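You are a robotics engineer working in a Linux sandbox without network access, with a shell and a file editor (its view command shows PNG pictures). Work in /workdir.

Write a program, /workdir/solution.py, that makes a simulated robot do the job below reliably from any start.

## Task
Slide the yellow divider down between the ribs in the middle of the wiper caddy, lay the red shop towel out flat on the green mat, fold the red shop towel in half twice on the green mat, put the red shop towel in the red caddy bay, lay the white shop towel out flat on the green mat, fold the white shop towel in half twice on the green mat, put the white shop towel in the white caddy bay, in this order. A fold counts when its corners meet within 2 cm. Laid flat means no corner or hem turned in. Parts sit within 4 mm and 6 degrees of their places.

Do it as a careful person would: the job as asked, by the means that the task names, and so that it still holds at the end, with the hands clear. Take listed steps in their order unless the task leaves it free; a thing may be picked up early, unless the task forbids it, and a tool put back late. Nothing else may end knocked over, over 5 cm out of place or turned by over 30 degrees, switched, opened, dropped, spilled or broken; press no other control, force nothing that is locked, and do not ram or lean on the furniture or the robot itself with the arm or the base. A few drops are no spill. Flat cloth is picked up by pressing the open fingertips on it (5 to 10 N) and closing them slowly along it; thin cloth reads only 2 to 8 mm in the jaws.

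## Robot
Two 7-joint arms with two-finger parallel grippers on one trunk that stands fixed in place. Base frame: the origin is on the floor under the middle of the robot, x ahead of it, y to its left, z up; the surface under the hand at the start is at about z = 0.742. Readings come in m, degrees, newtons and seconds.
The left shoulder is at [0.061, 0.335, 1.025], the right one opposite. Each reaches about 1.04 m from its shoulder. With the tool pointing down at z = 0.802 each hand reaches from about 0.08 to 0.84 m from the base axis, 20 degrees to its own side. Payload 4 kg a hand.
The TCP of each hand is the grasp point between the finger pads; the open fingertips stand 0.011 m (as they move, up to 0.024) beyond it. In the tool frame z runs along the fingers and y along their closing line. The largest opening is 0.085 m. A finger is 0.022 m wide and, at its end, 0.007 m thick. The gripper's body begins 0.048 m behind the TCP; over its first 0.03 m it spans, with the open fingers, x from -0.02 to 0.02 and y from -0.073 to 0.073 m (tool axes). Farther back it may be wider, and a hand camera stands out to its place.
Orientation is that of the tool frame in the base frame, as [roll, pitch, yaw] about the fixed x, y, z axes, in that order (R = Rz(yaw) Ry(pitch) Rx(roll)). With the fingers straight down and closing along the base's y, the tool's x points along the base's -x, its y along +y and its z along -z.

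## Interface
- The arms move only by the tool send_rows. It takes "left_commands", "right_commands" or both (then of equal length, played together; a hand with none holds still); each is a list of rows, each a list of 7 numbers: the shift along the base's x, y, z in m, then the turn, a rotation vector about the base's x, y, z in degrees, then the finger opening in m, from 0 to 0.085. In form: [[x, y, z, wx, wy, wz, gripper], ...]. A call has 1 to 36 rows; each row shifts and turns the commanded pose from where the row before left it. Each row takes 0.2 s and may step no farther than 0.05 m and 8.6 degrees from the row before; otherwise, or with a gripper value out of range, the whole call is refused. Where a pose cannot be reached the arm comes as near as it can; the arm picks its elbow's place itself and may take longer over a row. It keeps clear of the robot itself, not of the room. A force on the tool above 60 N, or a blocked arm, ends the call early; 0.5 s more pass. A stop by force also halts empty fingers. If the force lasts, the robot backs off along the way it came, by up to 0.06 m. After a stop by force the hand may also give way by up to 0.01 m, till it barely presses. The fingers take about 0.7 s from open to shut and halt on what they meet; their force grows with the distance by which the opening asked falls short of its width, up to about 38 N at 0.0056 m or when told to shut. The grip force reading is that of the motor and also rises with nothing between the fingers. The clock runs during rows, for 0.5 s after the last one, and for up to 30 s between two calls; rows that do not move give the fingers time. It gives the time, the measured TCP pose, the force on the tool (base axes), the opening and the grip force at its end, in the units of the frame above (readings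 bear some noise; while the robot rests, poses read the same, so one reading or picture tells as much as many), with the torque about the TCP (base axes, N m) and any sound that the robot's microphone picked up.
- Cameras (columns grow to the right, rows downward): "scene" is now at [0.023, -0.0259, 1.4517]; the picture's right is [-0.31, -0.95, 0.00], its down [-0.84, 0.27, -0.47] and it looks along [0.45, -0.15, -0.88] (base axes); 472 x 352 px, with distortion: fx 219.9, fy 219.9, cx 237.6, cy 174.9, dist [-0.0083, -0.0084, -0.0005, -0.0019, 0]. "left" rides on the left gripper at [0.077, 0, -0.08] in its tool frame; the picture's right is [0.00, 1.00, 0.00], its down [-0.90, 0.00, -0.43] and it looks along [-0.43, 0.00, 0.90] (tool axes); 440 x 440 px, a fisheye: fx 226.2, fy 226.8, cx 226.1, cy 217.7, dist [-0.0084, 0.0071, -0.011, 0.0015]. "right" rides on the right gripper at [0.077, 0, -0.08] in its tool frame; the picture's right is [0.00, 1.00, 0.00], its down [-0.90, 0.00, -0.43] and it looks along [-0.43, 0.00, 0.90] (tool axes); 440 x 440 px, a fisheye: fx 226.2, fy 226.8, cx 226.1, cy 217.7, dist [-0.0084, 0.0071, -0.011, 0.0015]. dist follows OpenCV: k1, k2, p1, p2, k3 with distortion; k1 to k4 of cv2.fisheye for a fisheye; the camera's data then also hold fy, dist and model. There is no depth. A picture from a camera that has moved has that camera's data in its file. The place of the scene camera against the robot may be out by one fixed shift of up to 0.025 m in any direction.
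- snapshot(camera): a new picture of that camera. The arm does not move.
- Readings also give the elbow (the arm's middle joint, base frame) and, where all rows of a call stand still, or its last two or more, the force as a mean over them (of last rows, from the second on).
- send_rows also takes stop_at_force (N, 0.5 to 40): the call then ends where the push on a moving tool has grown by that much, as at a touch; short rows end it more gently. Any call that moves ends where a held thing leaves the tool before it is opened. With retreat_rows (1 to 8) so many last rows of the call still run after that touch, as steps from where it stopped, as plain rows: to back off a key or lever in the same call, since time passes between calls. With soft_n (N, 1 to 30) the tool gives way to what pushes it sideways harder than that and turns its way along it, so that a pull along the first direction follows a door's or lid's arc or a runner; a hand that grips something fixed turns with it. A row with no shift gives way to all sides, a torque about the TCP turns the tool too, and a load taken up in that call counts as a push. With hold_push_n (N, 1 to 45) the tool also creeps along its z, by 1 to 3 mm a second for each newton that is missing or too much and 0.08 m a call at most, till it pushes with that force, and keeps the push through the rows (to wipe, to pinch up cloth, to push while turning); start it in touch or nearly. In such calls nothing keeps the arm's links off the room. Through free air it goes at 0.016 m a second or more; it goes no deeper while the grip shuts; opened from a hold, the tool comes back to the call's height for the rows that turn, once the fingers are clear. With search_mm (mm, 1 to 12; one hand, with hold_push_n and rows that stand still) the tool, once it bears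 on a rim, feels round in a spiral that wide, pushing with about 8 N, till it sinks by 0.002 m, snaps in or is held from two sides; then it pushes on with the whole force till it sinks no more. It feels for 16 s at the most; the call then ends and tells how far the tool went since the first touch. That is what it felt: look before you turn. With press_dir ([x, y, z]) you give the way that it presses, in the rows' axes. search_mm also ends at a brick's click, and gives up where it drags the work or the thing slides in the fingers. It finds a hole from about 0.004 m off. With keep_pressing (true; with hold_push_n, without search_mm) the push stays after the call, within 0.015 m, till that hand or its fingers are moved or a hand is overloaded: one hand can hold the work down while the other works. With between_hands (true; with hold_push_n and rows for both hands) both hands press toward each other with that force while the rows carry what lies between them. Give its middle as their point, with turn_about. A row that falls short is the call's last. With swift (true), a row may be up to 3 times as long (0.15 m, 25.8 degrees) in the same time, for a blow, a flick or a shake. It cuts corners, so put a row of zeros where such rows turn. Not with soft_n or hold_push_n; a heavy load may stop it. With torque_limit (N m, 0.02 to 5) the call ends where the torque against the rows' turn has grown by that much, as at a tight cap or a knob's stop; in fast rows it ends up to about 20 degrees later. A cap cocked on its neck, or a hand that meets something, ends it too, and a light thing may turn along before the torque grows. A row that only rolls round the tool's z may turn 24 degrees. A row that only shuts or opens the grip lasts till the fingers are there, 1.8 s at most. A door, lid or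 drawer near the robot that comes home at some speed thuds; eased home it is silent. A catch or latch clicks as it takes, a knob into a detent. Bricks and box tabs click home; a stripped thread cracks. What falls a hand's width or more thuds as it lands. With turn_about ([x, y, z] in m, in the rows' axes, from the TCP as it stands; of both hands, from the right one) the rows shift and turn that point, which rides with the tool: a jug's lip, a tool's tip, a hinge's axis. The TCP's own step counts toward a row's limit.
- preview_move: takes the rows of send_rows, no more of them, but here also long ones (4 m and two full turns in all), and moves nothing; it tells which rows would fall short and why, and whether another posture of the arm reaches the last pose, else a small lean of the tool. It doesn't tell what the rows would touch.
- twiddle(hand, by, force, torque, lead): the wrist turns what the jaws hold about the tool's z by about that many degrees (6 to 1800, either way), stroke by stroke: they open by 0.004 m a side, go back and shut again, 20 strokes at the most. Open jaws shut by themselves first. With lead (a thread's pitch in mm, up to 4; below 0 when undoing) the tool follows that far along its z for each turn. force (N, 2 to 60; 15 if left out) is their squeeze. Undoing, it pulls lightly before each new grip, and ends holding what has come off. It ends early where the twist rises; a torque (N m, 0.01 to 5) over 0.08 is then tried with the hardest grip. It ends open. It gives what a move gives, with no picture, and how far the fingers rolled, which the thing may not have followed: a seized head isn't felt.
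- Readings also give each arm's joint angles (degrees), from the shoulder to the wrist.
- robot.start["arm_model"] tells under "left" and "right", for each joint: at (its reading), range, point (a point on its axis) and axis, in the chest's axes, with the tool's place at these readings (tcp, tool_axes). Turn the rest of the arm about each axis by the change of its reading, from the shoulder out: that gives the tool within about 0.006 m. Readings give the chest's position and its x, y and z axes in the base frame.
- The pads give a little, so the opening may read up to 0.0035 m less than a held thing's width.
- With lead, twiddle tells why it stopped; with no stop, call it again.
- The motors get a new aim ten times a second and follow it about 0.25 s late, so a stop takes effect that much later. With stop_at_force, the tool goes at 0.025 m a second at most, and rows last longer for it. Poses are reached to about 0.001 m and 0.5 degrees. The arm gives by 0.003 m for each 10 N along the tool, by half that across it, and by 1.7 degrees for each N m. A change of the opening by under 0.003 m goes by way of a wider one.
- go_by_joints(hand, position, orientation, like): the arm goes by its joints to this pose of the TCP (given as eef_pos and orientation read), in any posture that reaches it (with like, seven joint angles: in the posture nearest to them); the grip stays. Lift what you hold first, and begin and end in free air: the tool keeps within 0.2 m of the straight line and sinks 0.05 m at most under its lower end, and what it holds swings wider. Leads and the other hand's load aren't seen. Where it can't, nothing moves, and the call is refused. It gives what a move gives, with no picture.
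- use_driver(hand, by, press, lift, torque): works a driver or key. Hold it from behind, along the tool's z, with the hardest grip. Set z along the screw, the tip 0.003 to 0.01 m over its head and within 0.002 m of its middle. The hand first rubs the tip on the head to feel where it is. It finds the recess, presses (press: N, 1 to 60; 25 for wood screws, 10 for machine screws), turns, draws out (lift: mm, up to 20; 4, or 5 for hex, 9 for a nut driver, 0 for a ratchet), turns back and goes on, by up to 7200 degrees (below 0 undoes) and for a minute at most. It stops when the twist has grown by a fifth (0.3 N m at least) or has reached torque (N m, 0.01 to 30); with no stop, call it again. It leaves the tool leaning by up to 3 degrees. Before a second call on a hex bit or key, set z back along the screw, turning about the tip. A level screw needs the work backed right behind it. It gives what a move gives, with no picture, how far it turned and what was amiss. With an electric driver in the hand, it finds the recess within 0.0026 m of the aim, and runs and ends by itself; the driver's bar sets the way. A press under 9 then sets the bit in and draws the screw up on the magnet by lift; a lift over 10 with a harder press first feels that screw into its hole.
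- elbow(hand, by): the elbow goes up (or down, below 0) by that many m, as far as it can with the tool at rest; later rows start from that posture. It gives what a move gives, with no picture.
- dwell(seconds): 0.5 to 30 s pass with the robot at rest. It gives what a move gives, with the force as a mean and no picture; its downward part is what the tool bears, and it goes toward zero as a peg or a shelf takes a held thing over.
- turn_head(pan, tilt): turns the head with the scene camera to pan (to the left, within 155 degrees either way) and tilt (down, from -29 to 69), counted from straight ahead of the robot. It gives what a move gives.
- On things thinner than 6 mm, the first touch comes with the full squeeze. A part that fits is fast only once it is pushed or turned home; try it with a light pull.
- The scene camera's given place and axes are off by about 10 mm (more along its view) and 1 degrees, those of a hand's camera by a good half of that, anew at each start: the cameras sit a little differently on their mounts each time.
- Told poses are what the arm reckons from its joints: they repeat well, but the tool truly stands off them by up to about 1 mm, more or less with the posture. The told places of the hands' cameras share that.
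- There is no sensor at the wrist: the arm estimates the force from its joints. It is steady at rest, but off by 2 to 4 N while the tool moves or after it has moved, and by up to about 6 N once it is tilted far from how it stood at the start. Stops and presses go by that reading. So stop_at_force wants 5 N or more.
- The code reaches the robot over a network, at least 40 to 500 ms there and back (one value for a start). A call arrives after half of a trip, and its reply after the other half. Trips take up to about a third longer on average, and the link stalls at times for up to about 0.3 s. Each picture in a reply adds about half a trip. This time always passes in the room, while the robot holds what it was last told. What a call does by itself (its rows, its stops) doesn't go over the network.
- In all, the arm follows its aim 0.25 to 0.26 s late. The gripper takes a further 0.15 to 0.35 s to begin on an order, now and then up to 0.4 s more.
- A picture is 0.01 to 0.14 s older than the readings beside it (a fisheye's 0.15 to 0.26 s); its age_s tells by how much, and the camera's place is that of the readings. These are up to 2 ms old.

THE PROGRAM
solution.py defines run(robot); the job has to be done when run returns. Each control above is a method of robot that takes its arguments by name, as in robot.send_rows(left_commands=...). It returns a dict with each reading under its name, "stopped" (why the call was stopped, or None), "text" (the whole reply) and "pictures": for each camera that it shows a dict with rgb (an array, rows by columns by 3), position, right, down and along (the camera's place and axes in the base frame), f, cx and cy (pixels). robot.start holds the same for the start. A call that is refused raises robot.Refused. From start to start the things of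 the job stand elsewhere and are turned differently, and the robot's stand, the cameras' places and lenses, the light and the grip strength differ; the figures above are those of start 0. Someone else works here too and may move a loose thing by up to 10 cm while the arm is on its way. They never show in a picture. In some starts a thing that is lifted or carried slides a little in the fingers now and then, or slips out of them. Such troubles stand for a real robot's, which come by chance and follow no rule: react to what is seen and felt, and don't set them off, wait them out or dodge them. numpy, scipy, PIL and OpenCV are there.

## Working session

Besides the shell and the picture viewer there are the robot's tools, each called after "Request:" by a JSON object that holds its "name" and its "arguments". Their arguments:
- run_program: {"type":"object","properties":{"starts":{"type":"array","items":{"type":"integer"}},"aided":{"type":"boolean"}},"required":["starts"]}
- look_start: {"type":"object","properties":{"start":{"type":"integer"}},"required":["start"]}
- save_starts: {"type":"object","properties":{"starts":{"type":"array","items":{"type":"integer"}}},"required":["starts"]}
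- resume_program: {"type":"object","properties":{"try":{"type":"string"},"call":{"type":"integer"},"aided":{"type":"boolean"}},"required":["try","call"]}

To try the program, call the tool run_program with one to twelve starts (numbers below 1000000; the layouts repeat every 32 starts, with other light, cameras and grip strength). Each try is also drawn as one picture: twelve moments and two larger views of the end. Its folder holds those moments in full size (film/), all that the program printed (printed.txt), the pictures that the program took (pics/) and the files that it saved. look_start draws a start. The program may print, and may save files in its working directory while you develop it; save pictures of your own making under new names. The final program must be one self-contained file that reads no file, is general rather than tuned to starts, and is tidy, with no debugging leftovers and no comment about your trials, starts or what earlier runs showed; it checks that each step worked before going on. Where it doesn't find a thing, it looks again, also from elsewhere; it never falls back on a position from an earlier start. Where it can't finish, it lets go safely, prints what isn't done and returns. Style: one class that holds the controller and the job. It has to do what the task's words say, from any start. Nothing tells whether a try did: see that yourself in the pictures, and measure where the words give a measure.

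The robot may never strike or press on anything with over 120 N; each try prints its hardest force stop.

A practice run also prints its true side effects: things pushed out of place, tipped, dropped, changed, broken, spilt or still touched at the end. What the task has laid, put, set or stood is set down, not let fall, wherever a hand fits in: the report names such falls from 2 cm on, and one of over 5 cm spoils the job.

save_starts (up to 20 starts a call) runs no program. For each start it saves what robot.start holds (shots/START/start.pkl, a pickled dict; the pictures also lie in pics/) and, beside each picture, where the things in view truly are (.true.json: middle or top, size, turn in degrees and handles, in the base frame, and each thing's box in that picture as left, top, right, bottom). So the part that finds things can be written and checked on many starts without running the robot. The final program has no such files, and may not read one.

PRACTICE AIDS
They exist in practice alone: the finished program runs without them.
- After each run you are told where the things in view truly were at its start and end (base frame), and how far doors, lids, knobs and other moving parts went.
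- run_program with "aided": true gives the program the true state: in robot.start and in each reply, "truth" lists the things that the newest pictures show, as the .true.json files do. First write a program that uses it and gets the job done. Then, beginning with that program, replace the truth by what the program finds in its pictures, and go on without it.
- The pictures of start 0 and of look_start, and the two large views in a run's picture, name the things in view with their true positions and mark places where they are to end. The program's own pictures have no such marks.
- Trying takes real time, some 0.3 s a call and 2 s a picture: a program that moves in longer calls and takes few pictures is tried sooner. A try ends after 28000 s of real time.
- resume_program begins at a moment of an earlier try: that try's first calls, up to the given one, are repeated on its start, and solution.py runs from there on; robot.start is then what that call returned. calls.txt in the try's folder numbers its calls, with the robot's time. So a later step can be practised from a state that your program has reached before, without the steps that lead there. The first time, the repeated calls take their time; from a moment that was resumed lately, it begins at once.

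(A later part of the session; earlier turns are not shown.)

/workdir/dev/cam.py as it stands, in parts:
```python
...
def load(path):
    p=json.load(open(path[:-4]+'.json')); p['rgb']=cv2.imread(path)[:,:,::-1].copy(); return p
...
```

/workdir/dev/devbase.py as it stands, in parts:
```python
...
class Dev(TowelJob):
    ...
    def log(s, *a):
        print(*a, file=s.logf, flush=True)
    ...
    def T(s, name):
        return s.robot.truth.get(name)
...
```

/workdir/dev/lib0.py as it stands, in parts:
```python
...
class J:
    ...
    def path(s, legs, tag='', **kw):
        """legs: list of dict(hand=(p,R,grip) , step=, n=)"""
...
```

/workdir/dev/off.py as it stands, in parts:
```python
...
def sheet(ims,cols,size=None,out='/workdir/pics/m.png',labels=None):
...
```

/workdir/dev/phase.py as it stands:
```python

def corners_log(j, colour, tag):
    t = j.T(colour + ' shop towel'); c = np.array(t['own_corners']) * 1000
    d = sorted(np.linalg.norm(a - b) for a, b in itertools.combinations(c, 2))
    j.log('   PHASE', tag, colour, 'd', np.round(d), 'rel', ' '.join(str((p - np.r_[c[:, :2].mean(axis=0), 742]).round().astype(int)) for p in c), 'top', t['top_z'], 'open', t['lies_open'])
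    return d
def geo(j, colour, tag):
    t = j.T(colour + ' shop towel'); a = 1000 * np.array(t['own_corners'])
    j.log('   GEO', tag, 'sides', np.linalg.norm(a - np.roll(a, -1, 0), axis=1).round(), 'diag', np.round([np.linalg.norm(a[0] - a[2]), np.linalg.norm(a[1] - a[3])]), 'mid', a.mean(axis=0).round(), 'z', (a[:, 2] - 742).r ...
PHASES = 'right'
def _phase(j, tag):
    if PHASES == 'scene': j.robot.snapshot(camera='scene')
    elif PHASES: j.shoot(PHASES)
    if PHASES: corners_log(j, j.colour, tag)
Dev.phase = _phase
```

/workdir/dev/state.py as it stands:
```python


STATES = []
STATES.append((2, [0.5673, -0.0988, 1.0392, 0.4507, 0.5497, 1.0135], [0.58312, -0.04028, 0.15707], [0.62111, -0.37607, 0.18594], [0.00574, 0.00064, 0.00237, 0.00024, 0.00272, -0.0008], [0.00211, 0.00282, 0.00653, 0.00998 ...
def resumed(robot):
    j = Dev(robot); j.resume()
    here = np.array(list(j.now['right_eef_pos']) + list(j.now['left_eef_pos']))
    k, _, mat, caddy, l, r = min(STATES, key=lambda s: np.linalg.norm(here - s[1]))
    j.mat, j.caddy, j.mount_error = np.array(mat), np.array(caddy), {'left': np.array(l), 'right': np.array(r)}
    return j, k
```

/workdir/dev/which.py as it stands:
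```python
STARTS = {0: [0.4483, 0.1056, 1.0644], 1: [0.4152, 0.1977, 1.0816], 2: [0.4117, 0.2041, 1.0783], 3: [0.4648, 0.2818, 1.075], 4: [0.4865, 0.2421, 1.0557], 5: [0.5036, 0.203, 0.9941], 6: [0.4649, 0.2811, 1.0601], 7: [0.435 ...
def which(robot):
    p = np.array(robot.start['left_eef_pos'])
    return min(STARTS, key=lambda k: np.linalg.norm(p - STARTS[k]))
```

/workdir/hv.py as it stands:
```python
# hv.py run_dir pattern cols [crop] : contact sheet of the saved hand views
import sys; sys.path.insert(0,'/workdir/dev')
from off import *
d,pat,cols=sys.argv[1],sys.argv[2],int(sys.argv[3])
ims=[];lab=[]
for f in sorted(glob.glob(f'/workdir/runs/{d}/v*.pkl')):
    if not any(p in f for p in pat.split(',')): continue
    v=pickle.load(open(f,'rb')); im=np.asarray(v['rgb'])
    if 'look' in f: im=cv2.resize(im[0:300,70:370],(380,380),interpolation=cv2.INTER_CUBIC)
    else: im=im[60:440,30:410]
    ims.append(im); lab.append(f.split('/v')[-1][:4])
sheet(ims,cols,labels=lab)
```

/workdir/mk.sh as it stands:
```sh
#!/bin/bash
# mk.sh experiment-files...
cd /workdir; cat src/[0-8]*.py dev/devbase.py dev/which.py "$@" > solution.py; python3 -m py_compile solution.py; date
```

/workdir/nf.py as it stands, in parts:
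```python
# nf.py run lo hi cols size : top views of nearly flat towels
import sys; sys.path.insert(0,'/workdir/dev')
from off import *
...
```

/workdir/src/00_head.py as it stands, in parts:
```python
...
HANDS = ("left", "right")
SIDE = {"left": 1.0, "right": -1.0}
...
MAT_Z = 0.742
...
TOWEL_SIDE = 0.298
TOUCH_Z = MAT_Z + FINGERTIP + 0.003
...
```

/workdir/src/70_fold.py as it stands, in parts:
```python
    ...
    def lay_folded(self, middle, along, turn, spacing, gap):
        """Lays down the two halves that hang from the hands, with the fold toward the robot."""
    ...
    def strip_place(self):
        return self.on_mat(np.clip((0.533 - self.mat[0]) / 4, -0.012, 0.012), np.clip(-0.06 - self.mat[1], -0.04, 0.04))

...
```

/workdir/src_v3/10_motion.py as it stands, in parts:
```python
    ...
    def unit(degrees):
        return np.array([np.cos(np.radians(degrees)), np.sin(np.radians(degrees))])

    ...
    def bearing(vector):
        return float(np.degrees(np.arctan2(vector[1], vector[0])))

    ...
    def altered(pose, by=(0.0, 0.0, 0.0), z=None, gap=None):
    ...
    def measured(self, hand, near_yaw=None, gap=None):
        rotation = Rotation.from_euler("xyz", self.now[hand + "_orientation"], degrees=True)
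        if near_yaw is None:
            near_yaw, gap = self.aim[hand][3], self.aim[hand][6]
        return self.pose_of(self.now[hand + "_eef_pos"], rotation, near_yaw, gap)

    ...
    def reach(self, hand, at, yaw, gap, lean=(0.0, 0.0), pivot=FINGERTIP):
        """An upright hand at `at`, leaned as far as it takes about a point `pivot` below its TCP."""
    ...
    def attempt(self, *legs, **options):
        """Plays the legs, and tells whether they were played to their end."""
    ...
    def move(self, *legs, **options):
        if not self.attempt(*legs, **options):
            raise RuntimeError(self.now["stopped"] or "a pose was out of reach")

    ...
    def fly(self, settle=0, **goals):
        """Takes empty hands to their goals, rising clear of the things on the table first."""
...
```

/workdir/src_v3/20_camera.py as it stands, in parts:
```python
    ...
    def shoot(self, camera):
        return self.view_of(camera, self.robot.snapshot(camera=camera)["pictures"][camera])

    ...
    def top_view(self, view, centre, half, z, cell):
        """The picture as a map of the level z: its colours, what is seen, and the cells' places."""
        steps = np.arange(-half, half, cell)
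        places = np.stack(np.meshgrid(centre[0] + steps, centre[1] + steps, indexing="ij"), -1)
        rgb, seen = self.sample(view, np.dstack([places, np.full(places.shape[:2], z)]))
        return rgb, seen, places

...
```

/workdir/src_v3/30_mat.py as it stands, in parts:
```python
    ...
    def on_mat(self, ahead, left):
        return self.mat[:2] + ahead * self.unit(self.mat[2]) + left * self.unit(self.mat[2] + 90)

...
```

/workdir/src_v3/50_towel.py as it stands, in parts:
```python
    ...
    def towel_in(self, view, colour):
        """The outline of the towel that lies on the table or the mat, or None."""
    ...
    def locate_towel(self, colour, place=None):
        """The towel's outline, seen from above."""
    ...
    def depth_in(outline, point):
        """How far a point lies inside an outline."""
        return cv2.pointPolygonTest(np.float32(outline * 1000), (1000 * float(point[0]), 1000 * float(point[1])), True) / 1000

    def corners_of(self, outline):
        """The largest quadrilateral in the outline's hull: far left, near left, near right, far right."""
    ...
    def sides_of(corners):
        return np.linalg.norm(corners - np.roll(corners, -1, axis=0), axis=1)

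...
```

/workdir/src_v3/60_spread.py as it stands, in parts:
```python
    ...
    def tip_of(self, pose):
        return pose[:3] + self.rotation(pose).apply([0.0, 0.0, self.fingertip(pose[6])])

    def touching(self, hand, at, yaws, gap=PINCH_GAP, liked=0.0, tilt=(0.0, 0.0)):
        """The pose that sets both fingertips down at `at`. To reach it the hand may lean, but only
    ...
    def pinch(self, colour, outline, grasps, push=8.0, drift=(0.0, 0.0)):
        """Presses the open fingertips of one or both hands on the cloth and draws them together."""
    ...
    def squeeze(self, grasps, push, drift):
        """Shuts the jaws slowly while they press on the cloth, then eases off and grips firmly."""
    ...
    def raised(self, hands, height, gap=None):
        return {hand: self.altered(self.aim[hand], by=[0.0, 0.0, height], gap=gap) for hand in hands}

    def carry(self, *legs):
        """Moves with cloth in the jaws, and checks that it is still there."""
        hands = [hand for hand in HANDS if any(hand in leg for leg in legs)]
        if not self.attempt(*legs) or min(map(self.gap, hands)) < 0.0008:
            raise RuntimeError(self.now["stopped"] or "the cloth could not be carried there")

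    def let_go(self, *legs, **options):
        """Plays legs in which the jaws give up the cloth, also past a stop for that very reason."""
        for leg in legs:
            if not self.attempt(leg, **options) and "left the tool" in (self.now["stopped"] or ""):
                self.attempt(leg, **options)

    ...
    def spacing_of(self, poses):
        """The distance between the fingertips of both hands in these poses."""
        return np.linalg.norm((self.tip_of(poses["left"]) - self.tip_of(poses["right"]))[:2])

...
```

View /workdir/pics/m.png

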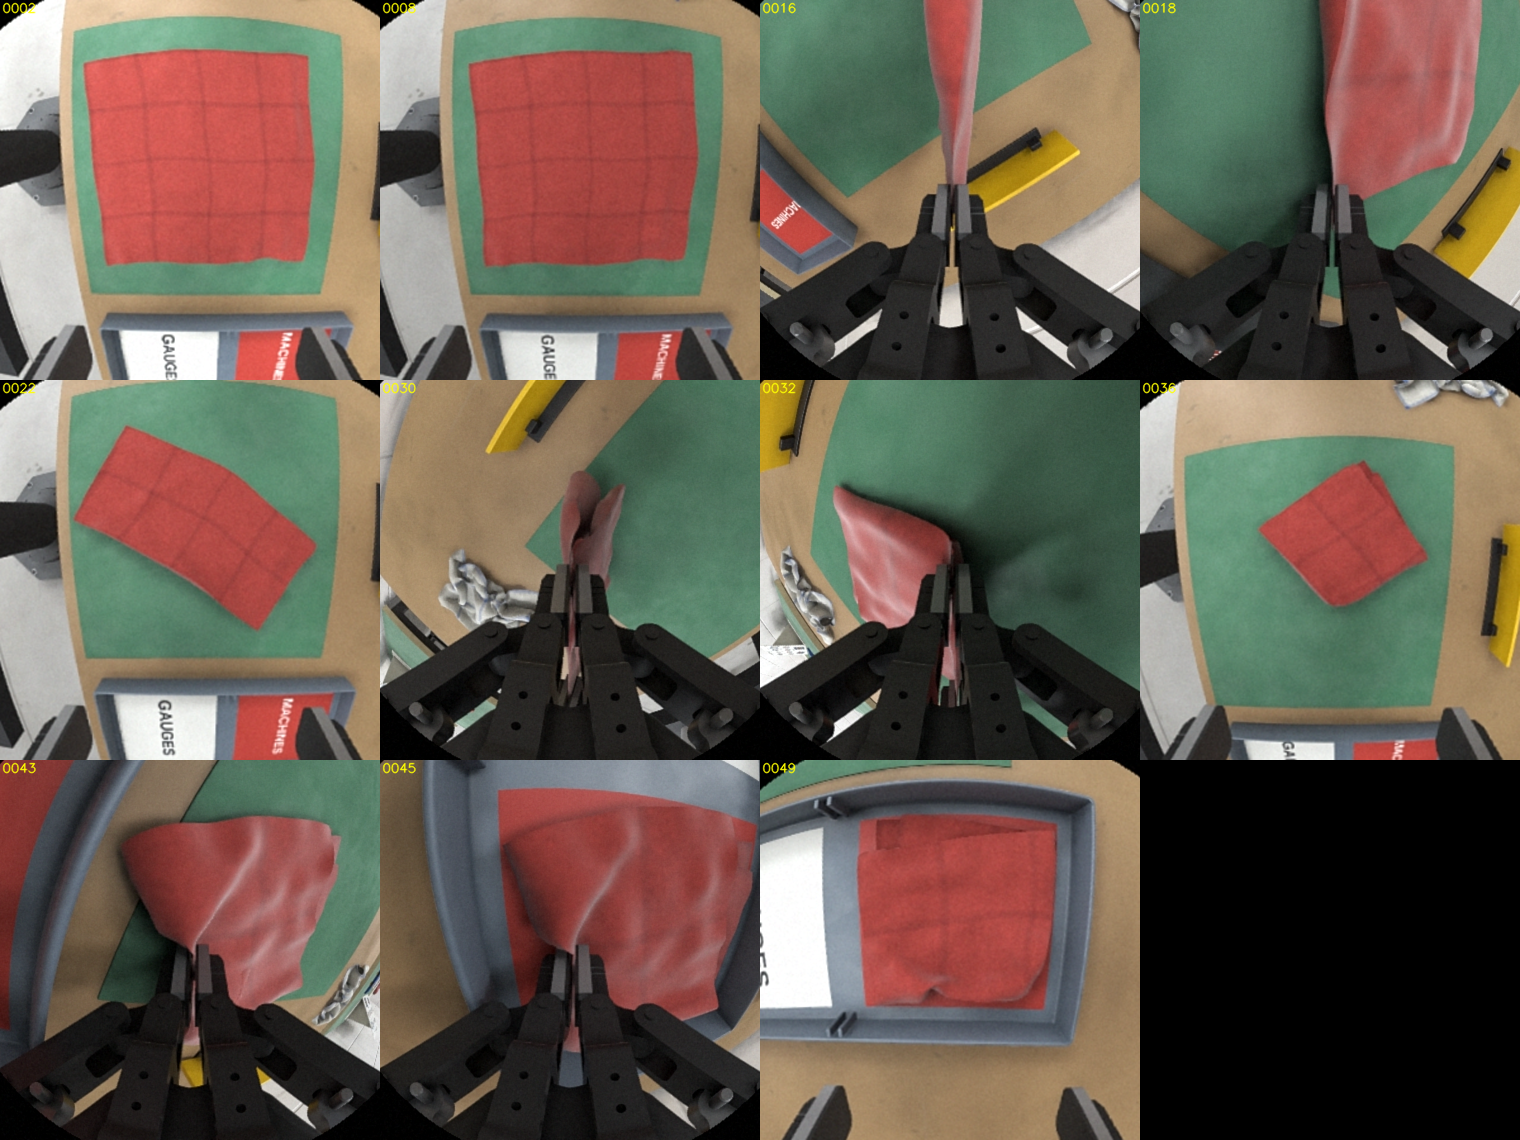

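```bash
cd /workdir; sed -n '108,118p' runs/032_start2/calls.txt; cat > dev/e21.py <<'E'

def run(robot):
    j, k = resumed(robot)
    j.colour = colour = 'red'
    try:
        o = j.locate_towel(colour, j.strip_place())
        c = j.corners_of(o); sides = j.sides_of(c)
        middles = ((c + np.roll(c, -1, axis=0)) / 2)[int(sides[1::2].sum() > sides[::2].sum())::2]
        ends = sorted(middles, key=lambda point: -point[1])
        along = j.bearing(ends[0] - ends[1]); mid = np.mean(ends, axis=0)
        def state(tag):
            j.shoot('left')
            a = np.array(j.T(colour + ' shop towel')['own_corners'])[:, :2] - mid
            u, v = 1000 * a @ j.unit(along + 90), 1000 * a @ j.unit(along)
            j.log('  STATE', tag, 'long', u.round(), 'across', v.round(), 'len01 %.0f len32 %.0f' % (abs(u[0] - u[1]), abs(u[3] - u[2])), 'gaps %.1f %.1f' % (1000 * j.gap('left'), 1000 * j.gap('right')))
        first = True
        for gap, push, inset, step in ((0.045, 6, 0.013, 0.005), (0.045, 10, 0.013, 0.005), (0.045, 14, 0.013, 0.005), (0.045, 10, 0.005, 0.005), (0.045, 10, 0.028, 0.005), (0.045, 3, 0.013, 0.005), (0.045, 18, 0.028, 0.005), (0.045, 10, 0.013, 0.015)):
            grasps = {}
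            for hand, end, ins in zip(HANDS, ends, (inset, 0.018)):
                at = end + (j.depth_in(o, end) - ins) * SIDE[hand] * j.unit(along)
                grasps[hand] = j.touching(hand, at, [along - 90 + 270 * SIDE[hand]], gap)
            above = {h: j.altered(p, by=[0, 0, 0.02]) for h, p in grasps.items()}
            if first: j.fly(**above)
            else: j.move(above)
            first = False
            j.move({**grasps, 'step': 0.007})
            state(f'before {gap} {push} {inset} {step}')
            j.attempt({**grasps, 'rows': 4}, {**{h: j.altered(p, gap=0.01) for h, p in grasps.items()}, 'rows': int(0.035 / step), 'ramp': True}, {'rows': 1}, hold_push_n=push)
            state('closed')
            j.attempt({**j.raised(HANDS, 0.0, gap), 'rows': 7, 'ramp': True}, {'rows': 1}, hold_push_n=push)
            j.let_go({**j.raised(HANDS, 0.015, gap), 'step': 0.01})
    except Exception:
        j.log(traceback.format_exc())
E
./mk.sh dev/state.py dev/phase.py dev/e21.py
```

```text
108 275.3 s send_rows
109 275.4 s snapshot
110 277.1 s send_rows
111 278.7 s send_rows
112 283.4 s send_rows
113 283.5 s snapshot
114 290.1 s send_rows
115 290.1 s snapshot
116 291.9 s send_rows
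117 305.1 s send_rows
118 306.7 s send_rows
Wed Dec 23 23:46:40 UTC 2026
```

Request:
{"name": "resume_program", "arguments": {"try": "032_start2", "call": 112, "aided": true}}

```text
start 2: the program ran to its end; ended at 335 s after 33 calls; force stops 0; side effects: none; picture: runs/033_start2/film.png
truly, at the start (base frame, m): yellow divider middle [0.848, -0.038, 0.774], turned -89.0 degrees; red shop towel middle [0.525, 0.362, 0.754], its own corners [[0.45, 0.425, 0.747], [0.475, 0.34, 0.766], [0.622, 0.301, 0.741], [0.58, 0.447, 0.741]], 27% lying open; green mat top [0.583, -0.04, 0.742], turned -90.0 degrees; red caddy bay top [0.72, -0.375, 0.744], turned -90.0 degrees; white shop towel middle [0.758, 0.326, 0.751], its own corners [[0.697, 0.214, 0.742], [0.844, 0.247, 0.741], [0.828, 0.402, 0.74], [0.708, 0.394, 0.759]], 33% lying open; white caddy bay top [0.52, -0.375, 0.744], turned -90.0 degrees; wiper caddy middle [0.62, -0.375, 0.762], turned -90.0 degrees
truly, at the end (base frame, m): yellow divider middle [0.848, -0.038, 0.774], turned -89.0 degrees; red shop towel middle [0.576, -0.054, 0.745], its own corners [[0.498, 0.083, 0.743], [0.731, -0.084, 0.743], [0.726, -0.067, 0.743], [0.488, 0.077, 0.744]], 50% lying open; green mat top [0.583, -0.04, 0.742], turned -90.0 degrees; red caddy bay top [0.72, -0.375, 0.744], turned -90.0 degrees; white shop towel middle [0.758, 0.326, 0.751], its own corners [[0.701, 0.207, 0.741], [0.844, 0.247, 0.741], [0.828, 0.402, 0.74], [0.707, 0.394, 0.76]], 34% lying open; white caddy bay top [0.52, -0.375, 0.744], turned -90.0 degrees; divider rest middle [0.848, -0.038, 0.751], turned -89.0 degrees; wiper caddy middle [0.62, -0.375, 0.762], turned -90.0 degrees
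```

```bash
cd /workdir; d=$(ls runs | tail -n 1); cut -c1-230 runs/$d/log.txt | grep 'STATE\|!!\|Error\|line'; python3 hv.py $d state 6
```

```text
  STATE before 0.045 6 0.013 0.005 long [ 147. -148. -148.  148.] across [73. 63. 62. 70.] len01 296 len32 296 gaps 45.2 44.8
  STATE closed long [ 134. -139. -133.  128.] across [76. 64. 64. 73.] len01 273 len32 261 gaps 8.8 9.5
  STATE before 0.045 10 0.013 0.005 long [ 146. -148. -146.  144.] across [71. 63. 62. 69.] len01 295 len32 290 gaps 45.2 45.5
  STATE closed long [ 132. -139. -134.  127.] across [76. 64. 66. 74.] len01 270 len32 261 gaps 8.8 9.5
  STATE before 0.045 14 0.013 0.005 long [ 142. -150. -146.  141.] across [73. 61. 62. 70.] len01 292 len32 287 gaps 45.2 44.5
  STATE closed long [ 124. -142. -134.  124.] across [78. 63. 66. 73.] len01 266 len32 258 gaps 9.5 11.5
[23] t=321.4 let_go<run | l2 [0.6058, 0.0098, 0.7688] F=[0.7, -0.6, -2.5] gap=44.5 g=0.0 j7=-83 | r2 [0.5443, -0.0931, 0.7692] F=[-0.1, -1.5, -3.4] gap=45.2 g=0.1 j7=-129 !! stopped in row 2 (right hand): the held thing left the t
  STATE before 0.045 10 0.005 0.005 long [ 135. -152. -145.  139.] across [74. 61. 64. 66.] len01 288 len32 284 gaps 44.5 45.2
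  STATE closed long [ 114. -147. -133.  119.] across [82. 52. 66. 72.] len01 262 len32 252 gaps 8.8 9.2
[33] t=335.4 run<<module> | l3 [0.5998, -0.0023, 0.7816] F=[0.8, -0.9, -2.7] gap=44.8 g=0.0 j7=-84 | r3 [0.5446, -0.0932, 0.779] F=[-3.2, 1.4, -2.1] gap=44.8 g=0.1 j7=-129 !! left hand out of reach, approached as far as the arm ca
  File "solution.py", line 1344, in run
  File "solution.py", line 214, in move
    raise RuntimeError(self.now["stopped"] or "a pose was out of reach")
RuntimeError: a pose was out of reach
```

View /workdir/pics/m.png

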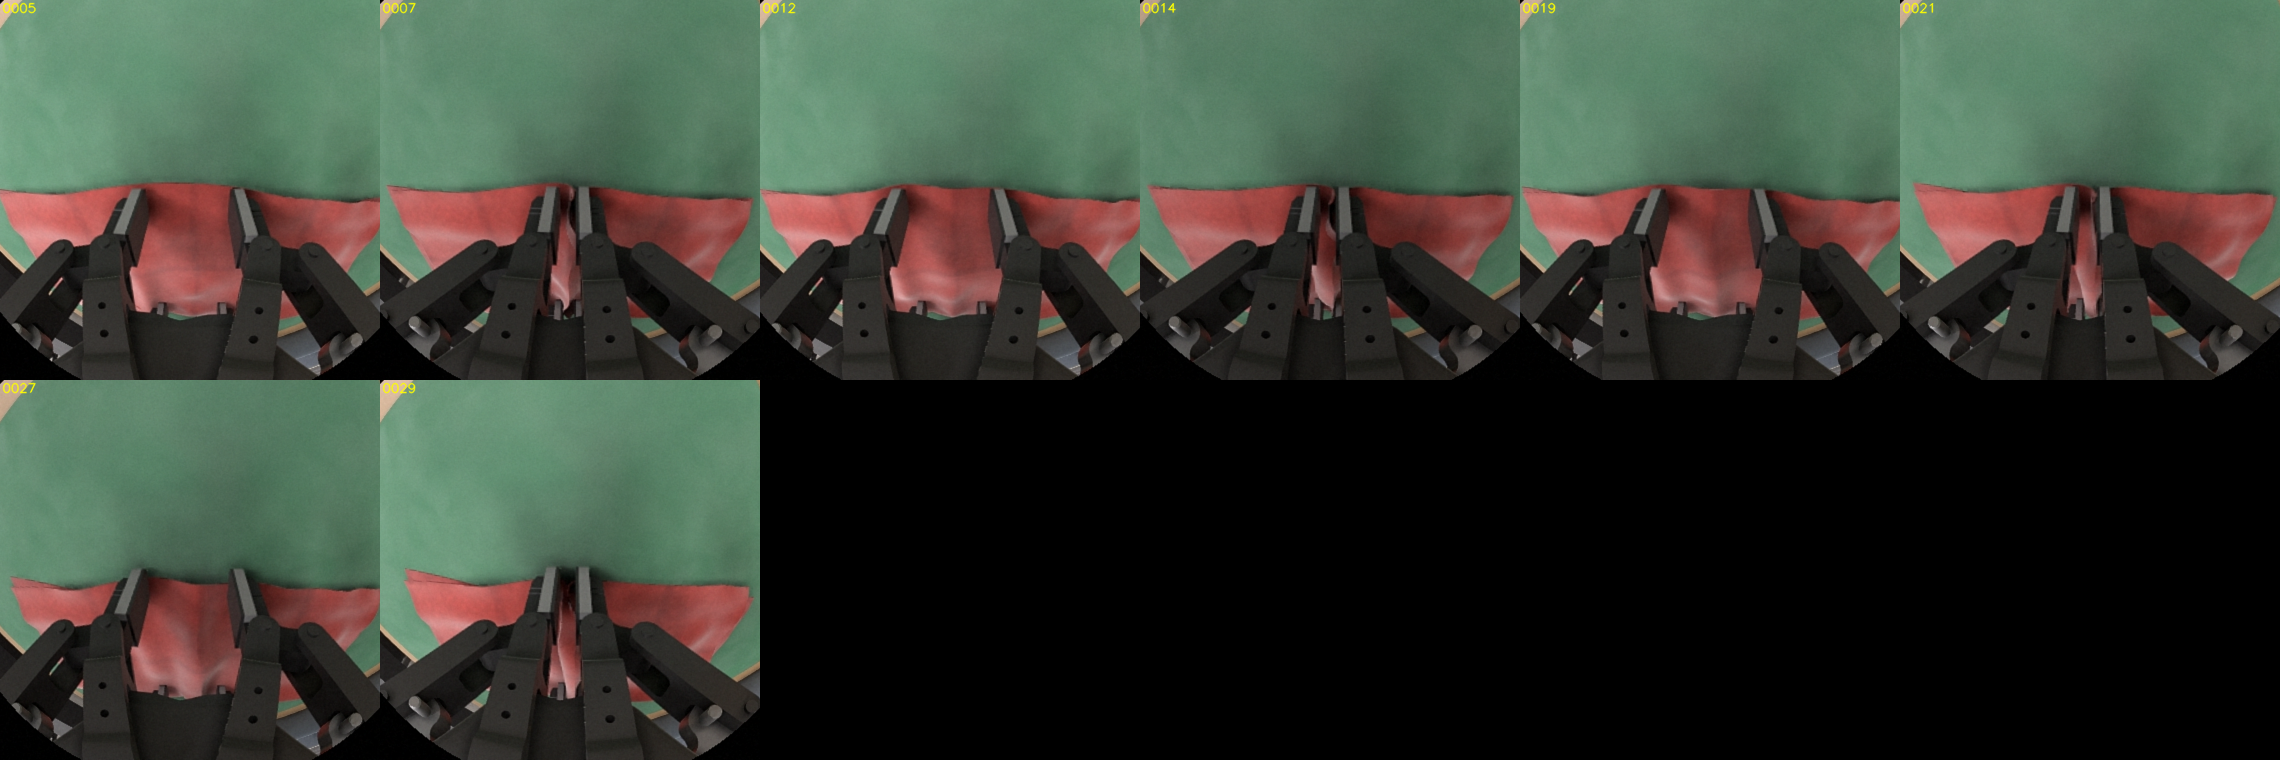

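```bash
cd /workdir; cat > dev/e22.py <<'E'

def f2(j, colour, o, gap=0.06, push=12.0, insets=(0.013, 0.018), stretch=0.004, bearing=90.0, place=None, test=False):
    c = j.corners_of(o); sides = j.sides_of(c)
    middles = ((c + np.roll(c, -1, axis=0)) / 2)[int(sides[1::2].sum() > sides[::2].sum())::2]
    ends = sorted(middles, key=lambda point: -point[1])
    along = j.bearing(ends[0] - ends[1])
    def state(tag):
        j.shoot('left')
        l, r = (j.tip_of(j.measured(h)) for h in HANDS)
        b = j.bearing(l - r)
        a = np.array(j.T(colour + ' shop towel')['own_corners']) - l
        u, v = 1000 * a[:, :2] @ j.unit(b + 90), 1000 * a[:, :2] @ j.unit(b)
        d = max(np.linalg.norm(p - q) for p, q in itertools.combinations(a, 2))
        j.log('  STATE', tag, 'head', u.round(), 'out', v.round(), 'z', (1000 * a[:, 2]).round(), 'max %.0f' % (1000 * d), 'sp %.0f' % (1000 * np.linalg.norm(l - r)), 'gaps %.1f %.1f' % (1000 * j.gap('left'), 1000 * j.gap('right')))
    grasps = {}
    for hand, end, inset in zip(HANDS, ends, insets):
        at = end + (j.depth_in(o, end) - inset) * SIDE[hand] * j.unit(along)
        grasps[hand] = j.touching(hand, at, [along - 90 + 270 * SIDE[hand]], gap)
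    j.pinch(colour, o, grasps, push)
    state('pinched')
    j.carry({**j.raised(HANDS, 0.04), "step": 0.01})
    state('40')
    j.carry({**j.raised(HANDS, 0.05), "step": 0.015})
    state('90')
    j.carry({**j.raised(HANDS, 0.06), "step": 0.015}, {'rows': 2})
    state('150')
    j.phase = state
    j.lay_folded(j.on_mat(0.0, 0.02) if place is None else place, bearing, 270, j.spacing_of(grasps) + stretch, gap)
    state('released')

def run(robot):
    j, k = resumed(robot)
    j.colour = colour = 'red'
    try:
        o = j.locate_towel(colour, j.strip_place())
        f2(j, colour, o, **ARGS)
        o = j.locate_towel(colour, j.on_mat(0.0, 0.02)); corners_log(j, colour, 'F2')
    except Exception:
        j.log(traceback.format_exc())
E
echo "ARGS = dict(gap=0.06, push=11.0)" > dev/args.py; ./mk.sh dev/state.py dev/phase.py dev/e22.py dev/args.py
cat > last.sh <<'E'
#!/bin/bash
cd /workdir; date; d=$(ls runs | tail -n 1); cut -c1-230 runs/$d/log.txt | grep 'STATE\|PHASE\|!!\|Error\|line \|squeeze'; python3 hv.py $d ${1:-state,look} ${2:-5}
E
chmod +x last.sh
```

```text
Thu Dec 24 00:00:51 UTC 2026
```

Request:
{"name": "resume_program", "arguments": {"try": "032_start2", "call": 112, "aided": true}}

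```text
start 2: the program ran to its end; ended at 328 s after 24 calls; force stops 0; side effects: none; picture: runs/034_start2/film.png
truly, at the start (base frame, m): yellow divider middle [0.848, -0.038, 0.774], turned -89.0 degrees; red shop towel middle [0.525, 0.362, 0.754], its own corners [[0.45, 0.425, 0.747], [0.475, 0.34, 0.766], [0.622, 0.301, 0.741], [0.58, 0.447, 0.741]], 27% lying open; green mat top [0.583, -0.04, 0.742], turned -90.0 degrees; red caddy bay top [0.72, -0.375, 0.744], turned -90.0 degrees; white shop towel middle [0.758, 0.326, 0.751], its own corners [[0.697, 0.214, 0.742], [0.844, 0.247, 0.741], [0.828, 0.402, 0.74], [0.708, 0.394, 0.759]], 33% lying open; white caddy bay top [0.52, -0.375, 0.744], turned -90.0 degrees; wiper caddy middle [0.62, -0.375, 0.762], turned -90.0 degrees
truly, at the end (base frame, m): yellow divider middle [0.848, -0.038, 0.774], turned -89.0 degrees; red shop towel middle [0.584, -0.031, 0.747], its own corners [[0.655, 0.048, 0.743], [0.666, 0.02, 0.743], [0.656, 0.036, 0.743], [0.631, 0.047, 0.743]], 28% lying open; green mat top [0.583, -0.04, 0.742], turned -90.0 degrees; red caddy bay top [0.72, -0.375, 0.744], turned -90.0 degrees; white shop towel middle [0.758, 0.326, 0.751], its own corners [[0.701, 0.207, 0.741], [0.844, 0.247, 0.741], [0.828, 0.402, 0.74], [0.707, 0.394, 0.76]], 34% lying open; white caddy bay top [0.52, -0.375, 0.744], turned -90.0 degrees; divider rest middle [0.848, -0.038, 0.751], turned -89.0 degrees; wiper caddy middle [0.62, -0.375, 0.762], turned -90.0 degrees
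```

```bash
cd /workdir; ./last.sh
```

```text
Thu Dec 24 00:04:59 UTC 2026
[6] t=302.2 squeeze<pinch | l16 [0.6076, 0.0081, 0.769] F=[-2.8, 1.6, 11.0] gap=2.9 g=7.2 j7=-83 | r16 [0.5456, -0.0903, 0.7678] F=[-1.2, 3.1, 9.5] gap=4.9 g=5.6 j7=-129
[7] t=303.2 let_go<squeeze | l2 [0.6074, 0.0082, 0.7691] F=[-1.8, 0.5, 6.4] gap=2.9 g=6.9 j7=-83 | r2 [0.5456, -0.0905, 0.7679] F=[0.4, 3.1, 5.4] gap=4.9 g=5.0 j7=-129
[8] t=305.5 squeeze<pinch | l4 [0.6074, 0.0082, 0.7694] F=[-1.2, 0.6, -0.7] gap=2.0 g=41.7 j7=-83 | r4 [0.5456, -0.0906, 0.7683] F=[0.1, 0.4, -2.9] gap=2.9 g=42.0 j7=-129
  STATE pinched head [ 119. -120. -117.  119.] out [  9. -11. -10.   6.] z [-2. -2. -2. -0.] max 240 sp 116 gaps 2.0 2.9
  STATE 40 head [ 108. -117. -110.  107.] out [ 10. -14.  -7.   7.] z [-37. -37. -37. -35.] max 226 sp 119 gaps 2.0 2.9
  STATE 90 head [ 66. -77. -73.  66.] out [ 10. -14.  -7.   6.] z [-86. -86. -86. -85.] max 145 sp 119 gaps 2.0 2.9
  STATE 150 head [ 10.  -4. -13.  21.] out [  7. -22.  -7.   2.] z [-121. -130. -118. -114.] max 38 sp 119 gaps 2.0 2.9
  STATE hanging head [  6.  -4. -11.  14.] out [  7. -22.  -7.  -0.] z [-121. -130. -117. -116.] max 32 sp 121 gaps 2.0 2.9
  STATE laid head [-117. -127. -117.  -92.] out [  7. -21.  -4.   6.] z [-9. -9. -9. -9.] max 44 sp 121 gaps 2.0 2.9
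  STATE released head [-145. -156. -146. -121.] out [  7. -21.  -5.   6.] z [-45. -45. -45. -45.] max 44 sp 123 gaps 21.2 21.2
   PHASE F2 red d [12. 19. 24. 27. 30. 44.] rel [ 3 10  1] [ 14 -18   1] [ 4 -2  1] [-21   9   1] top 0.765 open 0.28
```

View /workdir/pics/m.png

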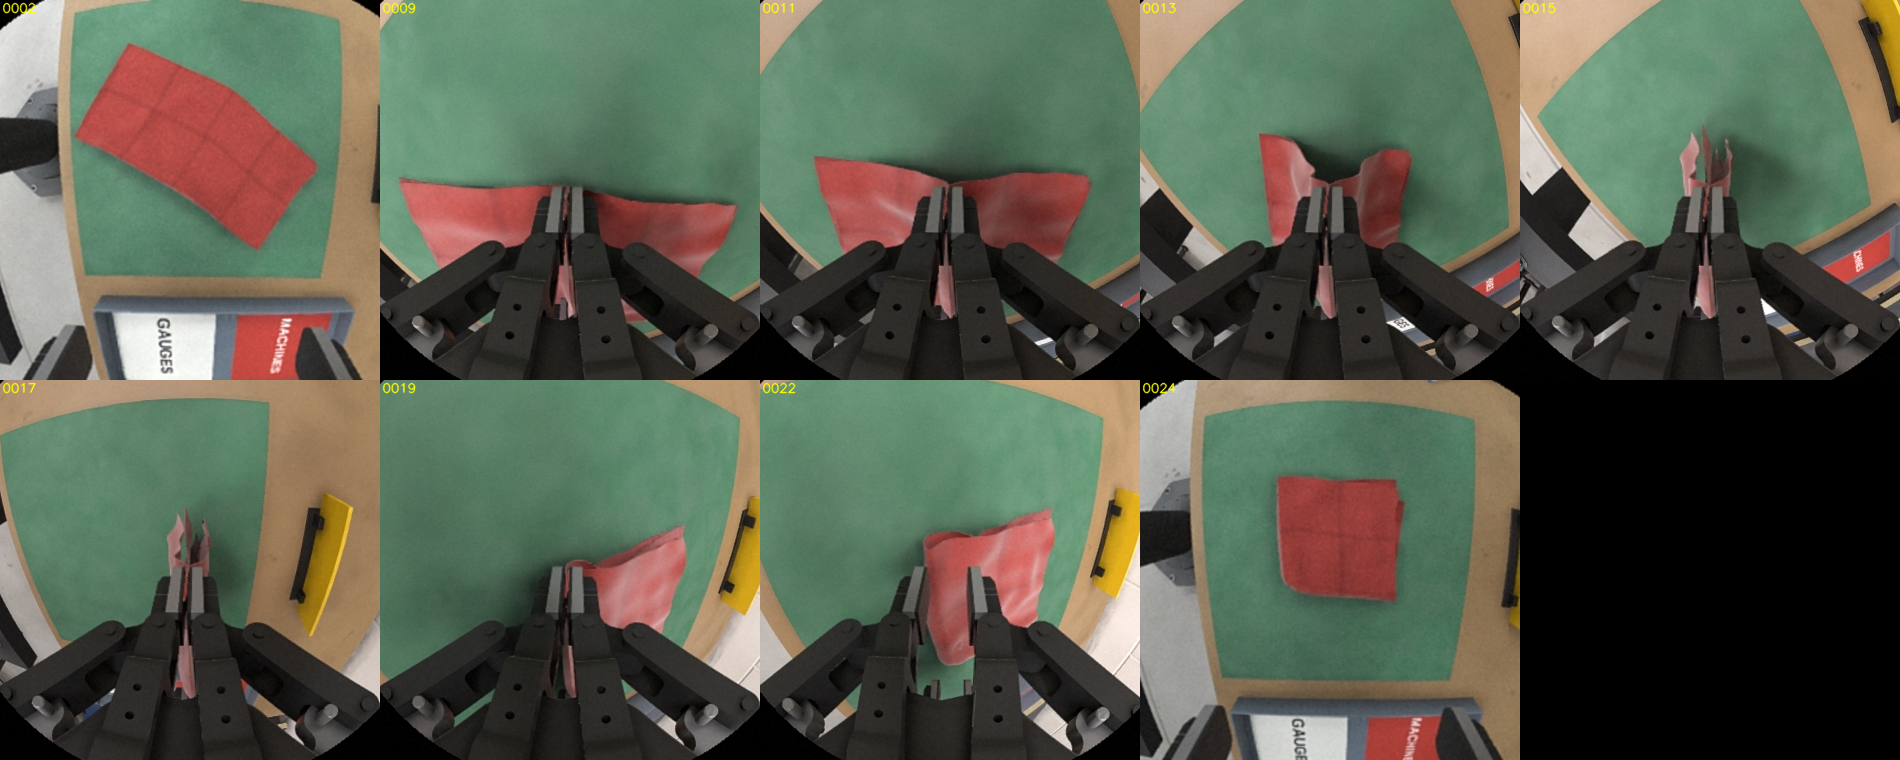

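```bash
cd /workdir; cat dev/off.py; cat > ov.py <<'E'
# ov.py run pattern : enlarged top views with true corners and later fingertips
import sys; sys.path.insert(0,'/workdir/dev')
from off import *
d,pat=sys.argv[1],sys.argv[2]
fs=sorted(glob.glob(f'/workdir/runs/{d}/v*.pkl'))
ims=[]
for i,f in enumerate(fs):
    if not any(p in f for p in pat.split(',')): continue
    j,v=load(f)
    name='red shop towel'
    c=np.array(v['truth'][name]['own_corners'])
    ctr=np.array(v['truth'][name]['middle'])[:2] if 'middle' in v['truth'][name] else c[:,:2].mean(0)
    cell=0.0005; half=0.2
    rgb,seen,pl=j.top_view(v,ctr,half,MAT_Z+0.003,cell)
    im=np.clip(rgb*1.3,0,255).astype(np.uint8)[::-1,::-1].copy()
    px=lambda p:(int((ctr[1]+half-p[1])/cell),int((ctr[0]+half-p[0])/cell))
    for k,p in enumerate(c): cv2.circle(im,px(p),3,(255,255,0),-1); cv2.putText(im,str(k),(px(p)[0]+8*k,px(p)[1]-6),0,0.5,(255,255,0))
    if i+1<len(fs):
        n=pickle.load(open(fs[i+1],'rb'))
        for h in HANDS:
            a=n['aim'][h]; t=j.tip_of(a)
            for s in (-1,1):
                q=t[:2]+s*a[6]/2*j.unit(a[3]+90)
                cv2.line(im,px(q+0.011*j.unit(a[3])),px(q-0.011*j.unit(a[3])),(0,255,255),2)
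            cv2.circle(im,px(t),3,(0,255,255),-1)
    ims.append(im)
sheet(ims,2)
E
python3 ov.py 034_start2 0002,0024
```

```text
"""Offline access to the job class."""
import glob, pickle, sys, numpy as np, cv2
np.set_printoptions(precision=4, suppress=True, linewidth=200)
ns={}
exec(compile(''.join(open(f).read() for f in sorted(glob.glob('/workdir/src/[0-8]*.py'))),'src','exec'),ns)
globals().update({k:v for k,v in ns.items() if not k.startswith('__')})
class R: pass
def job(start=0):
    r=R(); r.start=pickle.load(open(f'/workdir/shots/{start}/start.pkl','rb')); return TowelJob(r)
def loadv(path):
    d=pickle.load(open(path,'rb')); j=job(); j.mount_error=dict(d['mount']); j.mat=d['mat']; j.caddy=d['caddy']; j.now=d['now']; j.aim=d['aim']
    return j,j.view_of(d['camera'],d)
def sheet(ims,cols,size=None,out='/workdir/pics/m.png',labels=None):
    ims=[np.clip(i,0,255).astype(np.uint8) for i in ims]
    if size: ims=[cv2.resize(i,(size,int(size*i.shape[0]/i.shape[1])),interpolation=cv2.INTER_AREA if i.shape[1]>size else cv2.INTER_CUBIC) for i in ims]
    h=max(i.shape[0] for i in ims); w=max(i.shape[1] for i in ims)
    W=np.zeros((h*((len(ims)+cols-1)//cols),w*cols,3),np.uint8)
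    for k,i in enumerate(ims):
        i=np.ascontiguousarray(i)
        if labels: cv2.putText(i,str(labels[k]),(2,12),0,0.42,(255,255,0),1,cv2.LINE_AA)
        W[h*(k//cols):h*(k//cols)+i.shape[0],w*(k%cols):w*(k%cols)+i.shape[1]]=i
    cv2.imwrite(out,W[:,:,::-1])Traceback (most recent call last):
  File "/workdir/ov.py", line 9, in <module>
    j,v=load(f)
        ^^^^
NameError: name 'load' is not defined. Did you mean: 'loadv'?
```

```bash
cd /workdir; sed -i 's/j,v=load(f)/j,v=loadv(f)/' ov.py; python3 ov.py 034_start2 0002,0024
```

```text
(no output)
```

View /workdir/pics/m.png

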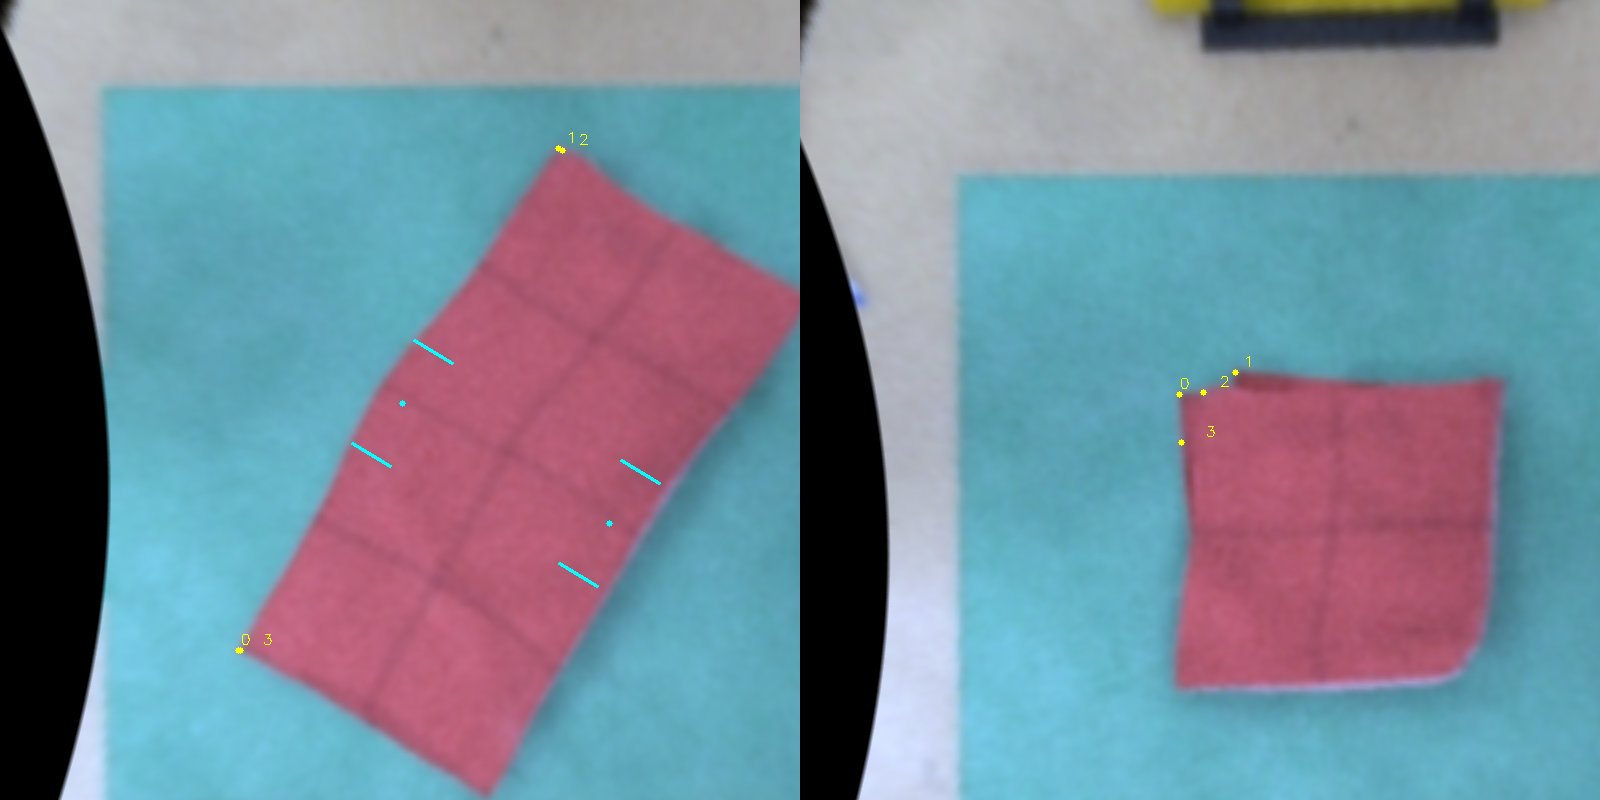

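```bash
cd /workdir; cat > dev/e22.py <<'E'

def lay2(j, middle, along, turn, spacing, gap, drag=0.03, tilt=30.0, end_h=0.006):
    heading, drop = j.unit(along + 90), (TOWEL_SIDE - gap) / 2
    fold = middle + (TOWEL_SIDE / 4 - gap / 2) * heading
    def poses(ahead, height, tilt, opening=0.0):
        return {hand: j.reach(hand, [*(fold + ahead * heading + SIDE[hand] * spacing / 2 * j.unit(along)),
                                     TOUCH_Z + height], along - 90 + turn * SIDE[hand], opening, tilt * heading)
                for hand in HANDS}
    j.carry({**poses(-drop - drag, drop + 0.02, 0), "step": 0.025}, {"rows": 2})
    j.phase('hanging')
    arc = [{**poses((drop + drag) * (np.sin(a) - 1), end_h + (drop - end_h) * np.cos(a), tilt * a / (np.pi / 2)), 'step': 0.015} for a in np.radians([0, 15, 30, 45, 60, 75, 90])]
    j.carry(*arc[:4])
    j.phase('half')
    j.carry(*arc[4:])
    j.phase('laid')
    j.let_go({**poses(0.0, end_h + 0.003, tilt, 0.021), "rows": 3, "ramp": True}, {**poses(0.028, 0.042, tilt, 0.021), "step": 0.01})

def f2(j, colour, o, gap=0.06, push=12.0, insets=(0.013, 0.018), stretch=0.004, bearing=90.0, place=None, shift=(0.0, 0.0), stages=(), splay=0.0, gap_r=None, **lay):
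    c = j.corners_of(o); sides = j.sides_of(c)
    middles = ((c + np.roll(c, -1, axis=0)) / 2)[int(sides[1::2].sum() > sides[::2].sum())::2]
    ends = sorted(middles, key=lambda point: -point[1])
    ends = [e + s * j.unit(147) for e, s in zip(ends, shift)]
    along = j.bearing(ends[0] - ends[1])
    def state(tag):
        j.shoot('left')
        l, r = (j.tip_of(j.measured(h)) for h in HANDS)
        b = j.bearing(l - r)
        a = np.array(j.T(colour + ' shop towel')['own_corners']) - l
        u, v = 1000 * a[:, :2] @ j.unit(b + 90), 1000 * a[:, :2] @ j.unit(b)
        d = max(np.linalg.norm(p - q) for p, q in itertools.combinations(a, 2))
        j.log('  STATE', tag, 'head', u.round(), 'out', v.round(), 'z', (1000 * a[:, 2]).round(), 'max %.0f' % (1000 * d), 'b %.1f' % b, 'sp %.0f' % (1000 * np.linalg.norm(l - r)), 'gaps %.1f %.1f' % (1000 * j.gap('left'), 1000 * j.gap('right')))
    grasps = {}
    for hand, end, inset in zip(HANDS, ends, insets):
        at = end + (j.depth_in(o, end) - inset) * SIDE[hand] * j.unit(along)
        grasps[hand] = j.touching(hand, at, [along - 90 + 270 * SIDE[hand]], gap if hand == 'left' or gap_r is None else gap_r, liked=-splay)
    spacing = np.linalg.norm(j.tip_of(grasps['left'])[:2] - j.tip_of(grasps['right'])[:2])
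    if stages:
        j.fly(**{h: j.altered(p, by=[0, 0, 0.02]) for h, p in grasps.items()})
        j.move({**grasps, 'step': 0.007})
        j.attempt({**grasps, 'rows': 4}, hold_push_n=push); state('down')
        for g in stages:
            j.attempt({**j.raised(HANDS, 0.0, g), 'rows': max(2, int((j.aim['left'][6] - g) / 0.005)), 'ramp': True}, {'rows': 1}, hold_push_n=push); state(f'gap {g}')
        j.squeeze({h: j.aim[h] for h in HANDS}, push, (0.0, 0.0))
    else:
        j.pinch(colour, o, grasps, push)
    state('pinched')
    j.carry({**j.raised(HANDS, 0.03), "step": 0.01})
    if stages: state('30')
    j.carry({**j.raised(HANDS, 0.06), "step": 0.015})
    j.phase = state
    lay2(j, j.on_mat(0.0, 0.02) if place is None else place, bearing, 270, spacing + stretch, gap, **lay)

def run(robot):
    j, k = resumed(robot)
    j.colour = colour = 'red'
    j.log('STATE', ARGS)
    try:
        o = j.towel_in(j.shoot('right'), colour)
        f2(j, colour, o, **ARGS)
        j.fly(**{h: j.altered(j.aim[h], z=MAT_Z + 0.15) for h in HANDS}); j.shoot('right'); corners_log(j, colour, 'F2')
    except Exception:
        j.log(traceback.format_exc())
E
cat > v.sh <<'E'
#!/bin/bash
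cd /workdir; echo "ARGS = dict($1)" > dev/args.py; ./mk.sh dev/state.py dev/phase.py dev/${2:-e22}.py dev/args.py
E
chmod +x v.sh
cat > zoom.py <<'E'
import sys; sys.path.insert(0,'/workdir/dev')
from off import *
d=sys.argv[1]; ims=[];lab=[]
for f in sorted(glob.glob(f'/workdir/runs/{d}/v*state*.pkl')):
    v=pickle.load(open(f,'rb')); im=np.asarray(v['rgb'])
    ims.append(cv2.resize(im[190:320,136:316],None,fx=3,fy=3,interpolation=cv2.INTER_CUBIC)); lab.append(f.split('/v')[-1][:4])
sheet(ims,3,labels=lab)
E
./v.sh "gap=0.058, push=11.0, insets=(0.022, 0.018), shift=(-0.003, -0.003), stages=(0.04, 0.025, 0.012), splay=6.0"
```

```text
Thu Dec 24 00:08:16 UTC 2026
```

Request:
{"name": "resume_program", "arguments": {"try": "032_start2", "call": 112, "aided": true}}

```text
start 2: the program ran to its end; ended at 330 s after 28 calls; force stops 0; side effects: none; picture: runs/035_start2/film.png
truly, at the start (base frame, m): yellow divider middle [0.848, -0.038, 0.774], turned -89.0 degrees; red shop towel middle [0.525, 0.362, 0.754], its own corners [[0.45, 0.425, 0.747], [0.475, 0.34, 0.766], [0.622, 0.301, 0.741], [0.58, 0.447, 0.741]], 27% lying open; green mat top [0.583, -0.04, 0.742], turned -90.0 degrees; red caddy bay top [0.72, -0.375, 0.744], turned -90.0 degrees; white shop towel middle [0.758, 0.326, 0.751], its own corners [[0.697, 0.214, 0.742], [0.844, 0.247, 0.741], [0.828, 0.402, 0.74], [0.708, 0.394, 0.759]], 33% lying open; white caddy bay top [0.52, -0.375, 0.744], turned -90.0 degrees; wiper caddy middle [0.62, -0.375, 0.762], turned -90.0 degrees
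truly, at the end (base frame, m): yellow divider middle [0.848, -0.038, 0.774], turned -89.0 degrees; red shop towel middle [0.59, -0.029, 0.748], its own corners [[0.652, 0.039, 0.743], [0.676, 0.013, 0.752], [0.658, 0.038, 0.745], [0.65, 0.043, 0.743]], 27% lying open; green mat top [0.583, -0.04, 0.742], turned -90.0 degrees; red caddy bay top [0.72, -0.375, 0.744], turned -90.0 degrees; white shop towel middle [0.758, 0.326, 0.751], its own corners [[0.701, 0.207, 0.741], [0.844, 0.247, 0.741], [0.828, 0.402, 0.74], [0.707, 0.394, 0.76]], 34% lying open; wiper caddy middle [0.62, -0.375, 0.762], turned -90.0 degrees; divider rest middle [0.848, -0.038, 0.751], turned -89.0 degrees
```

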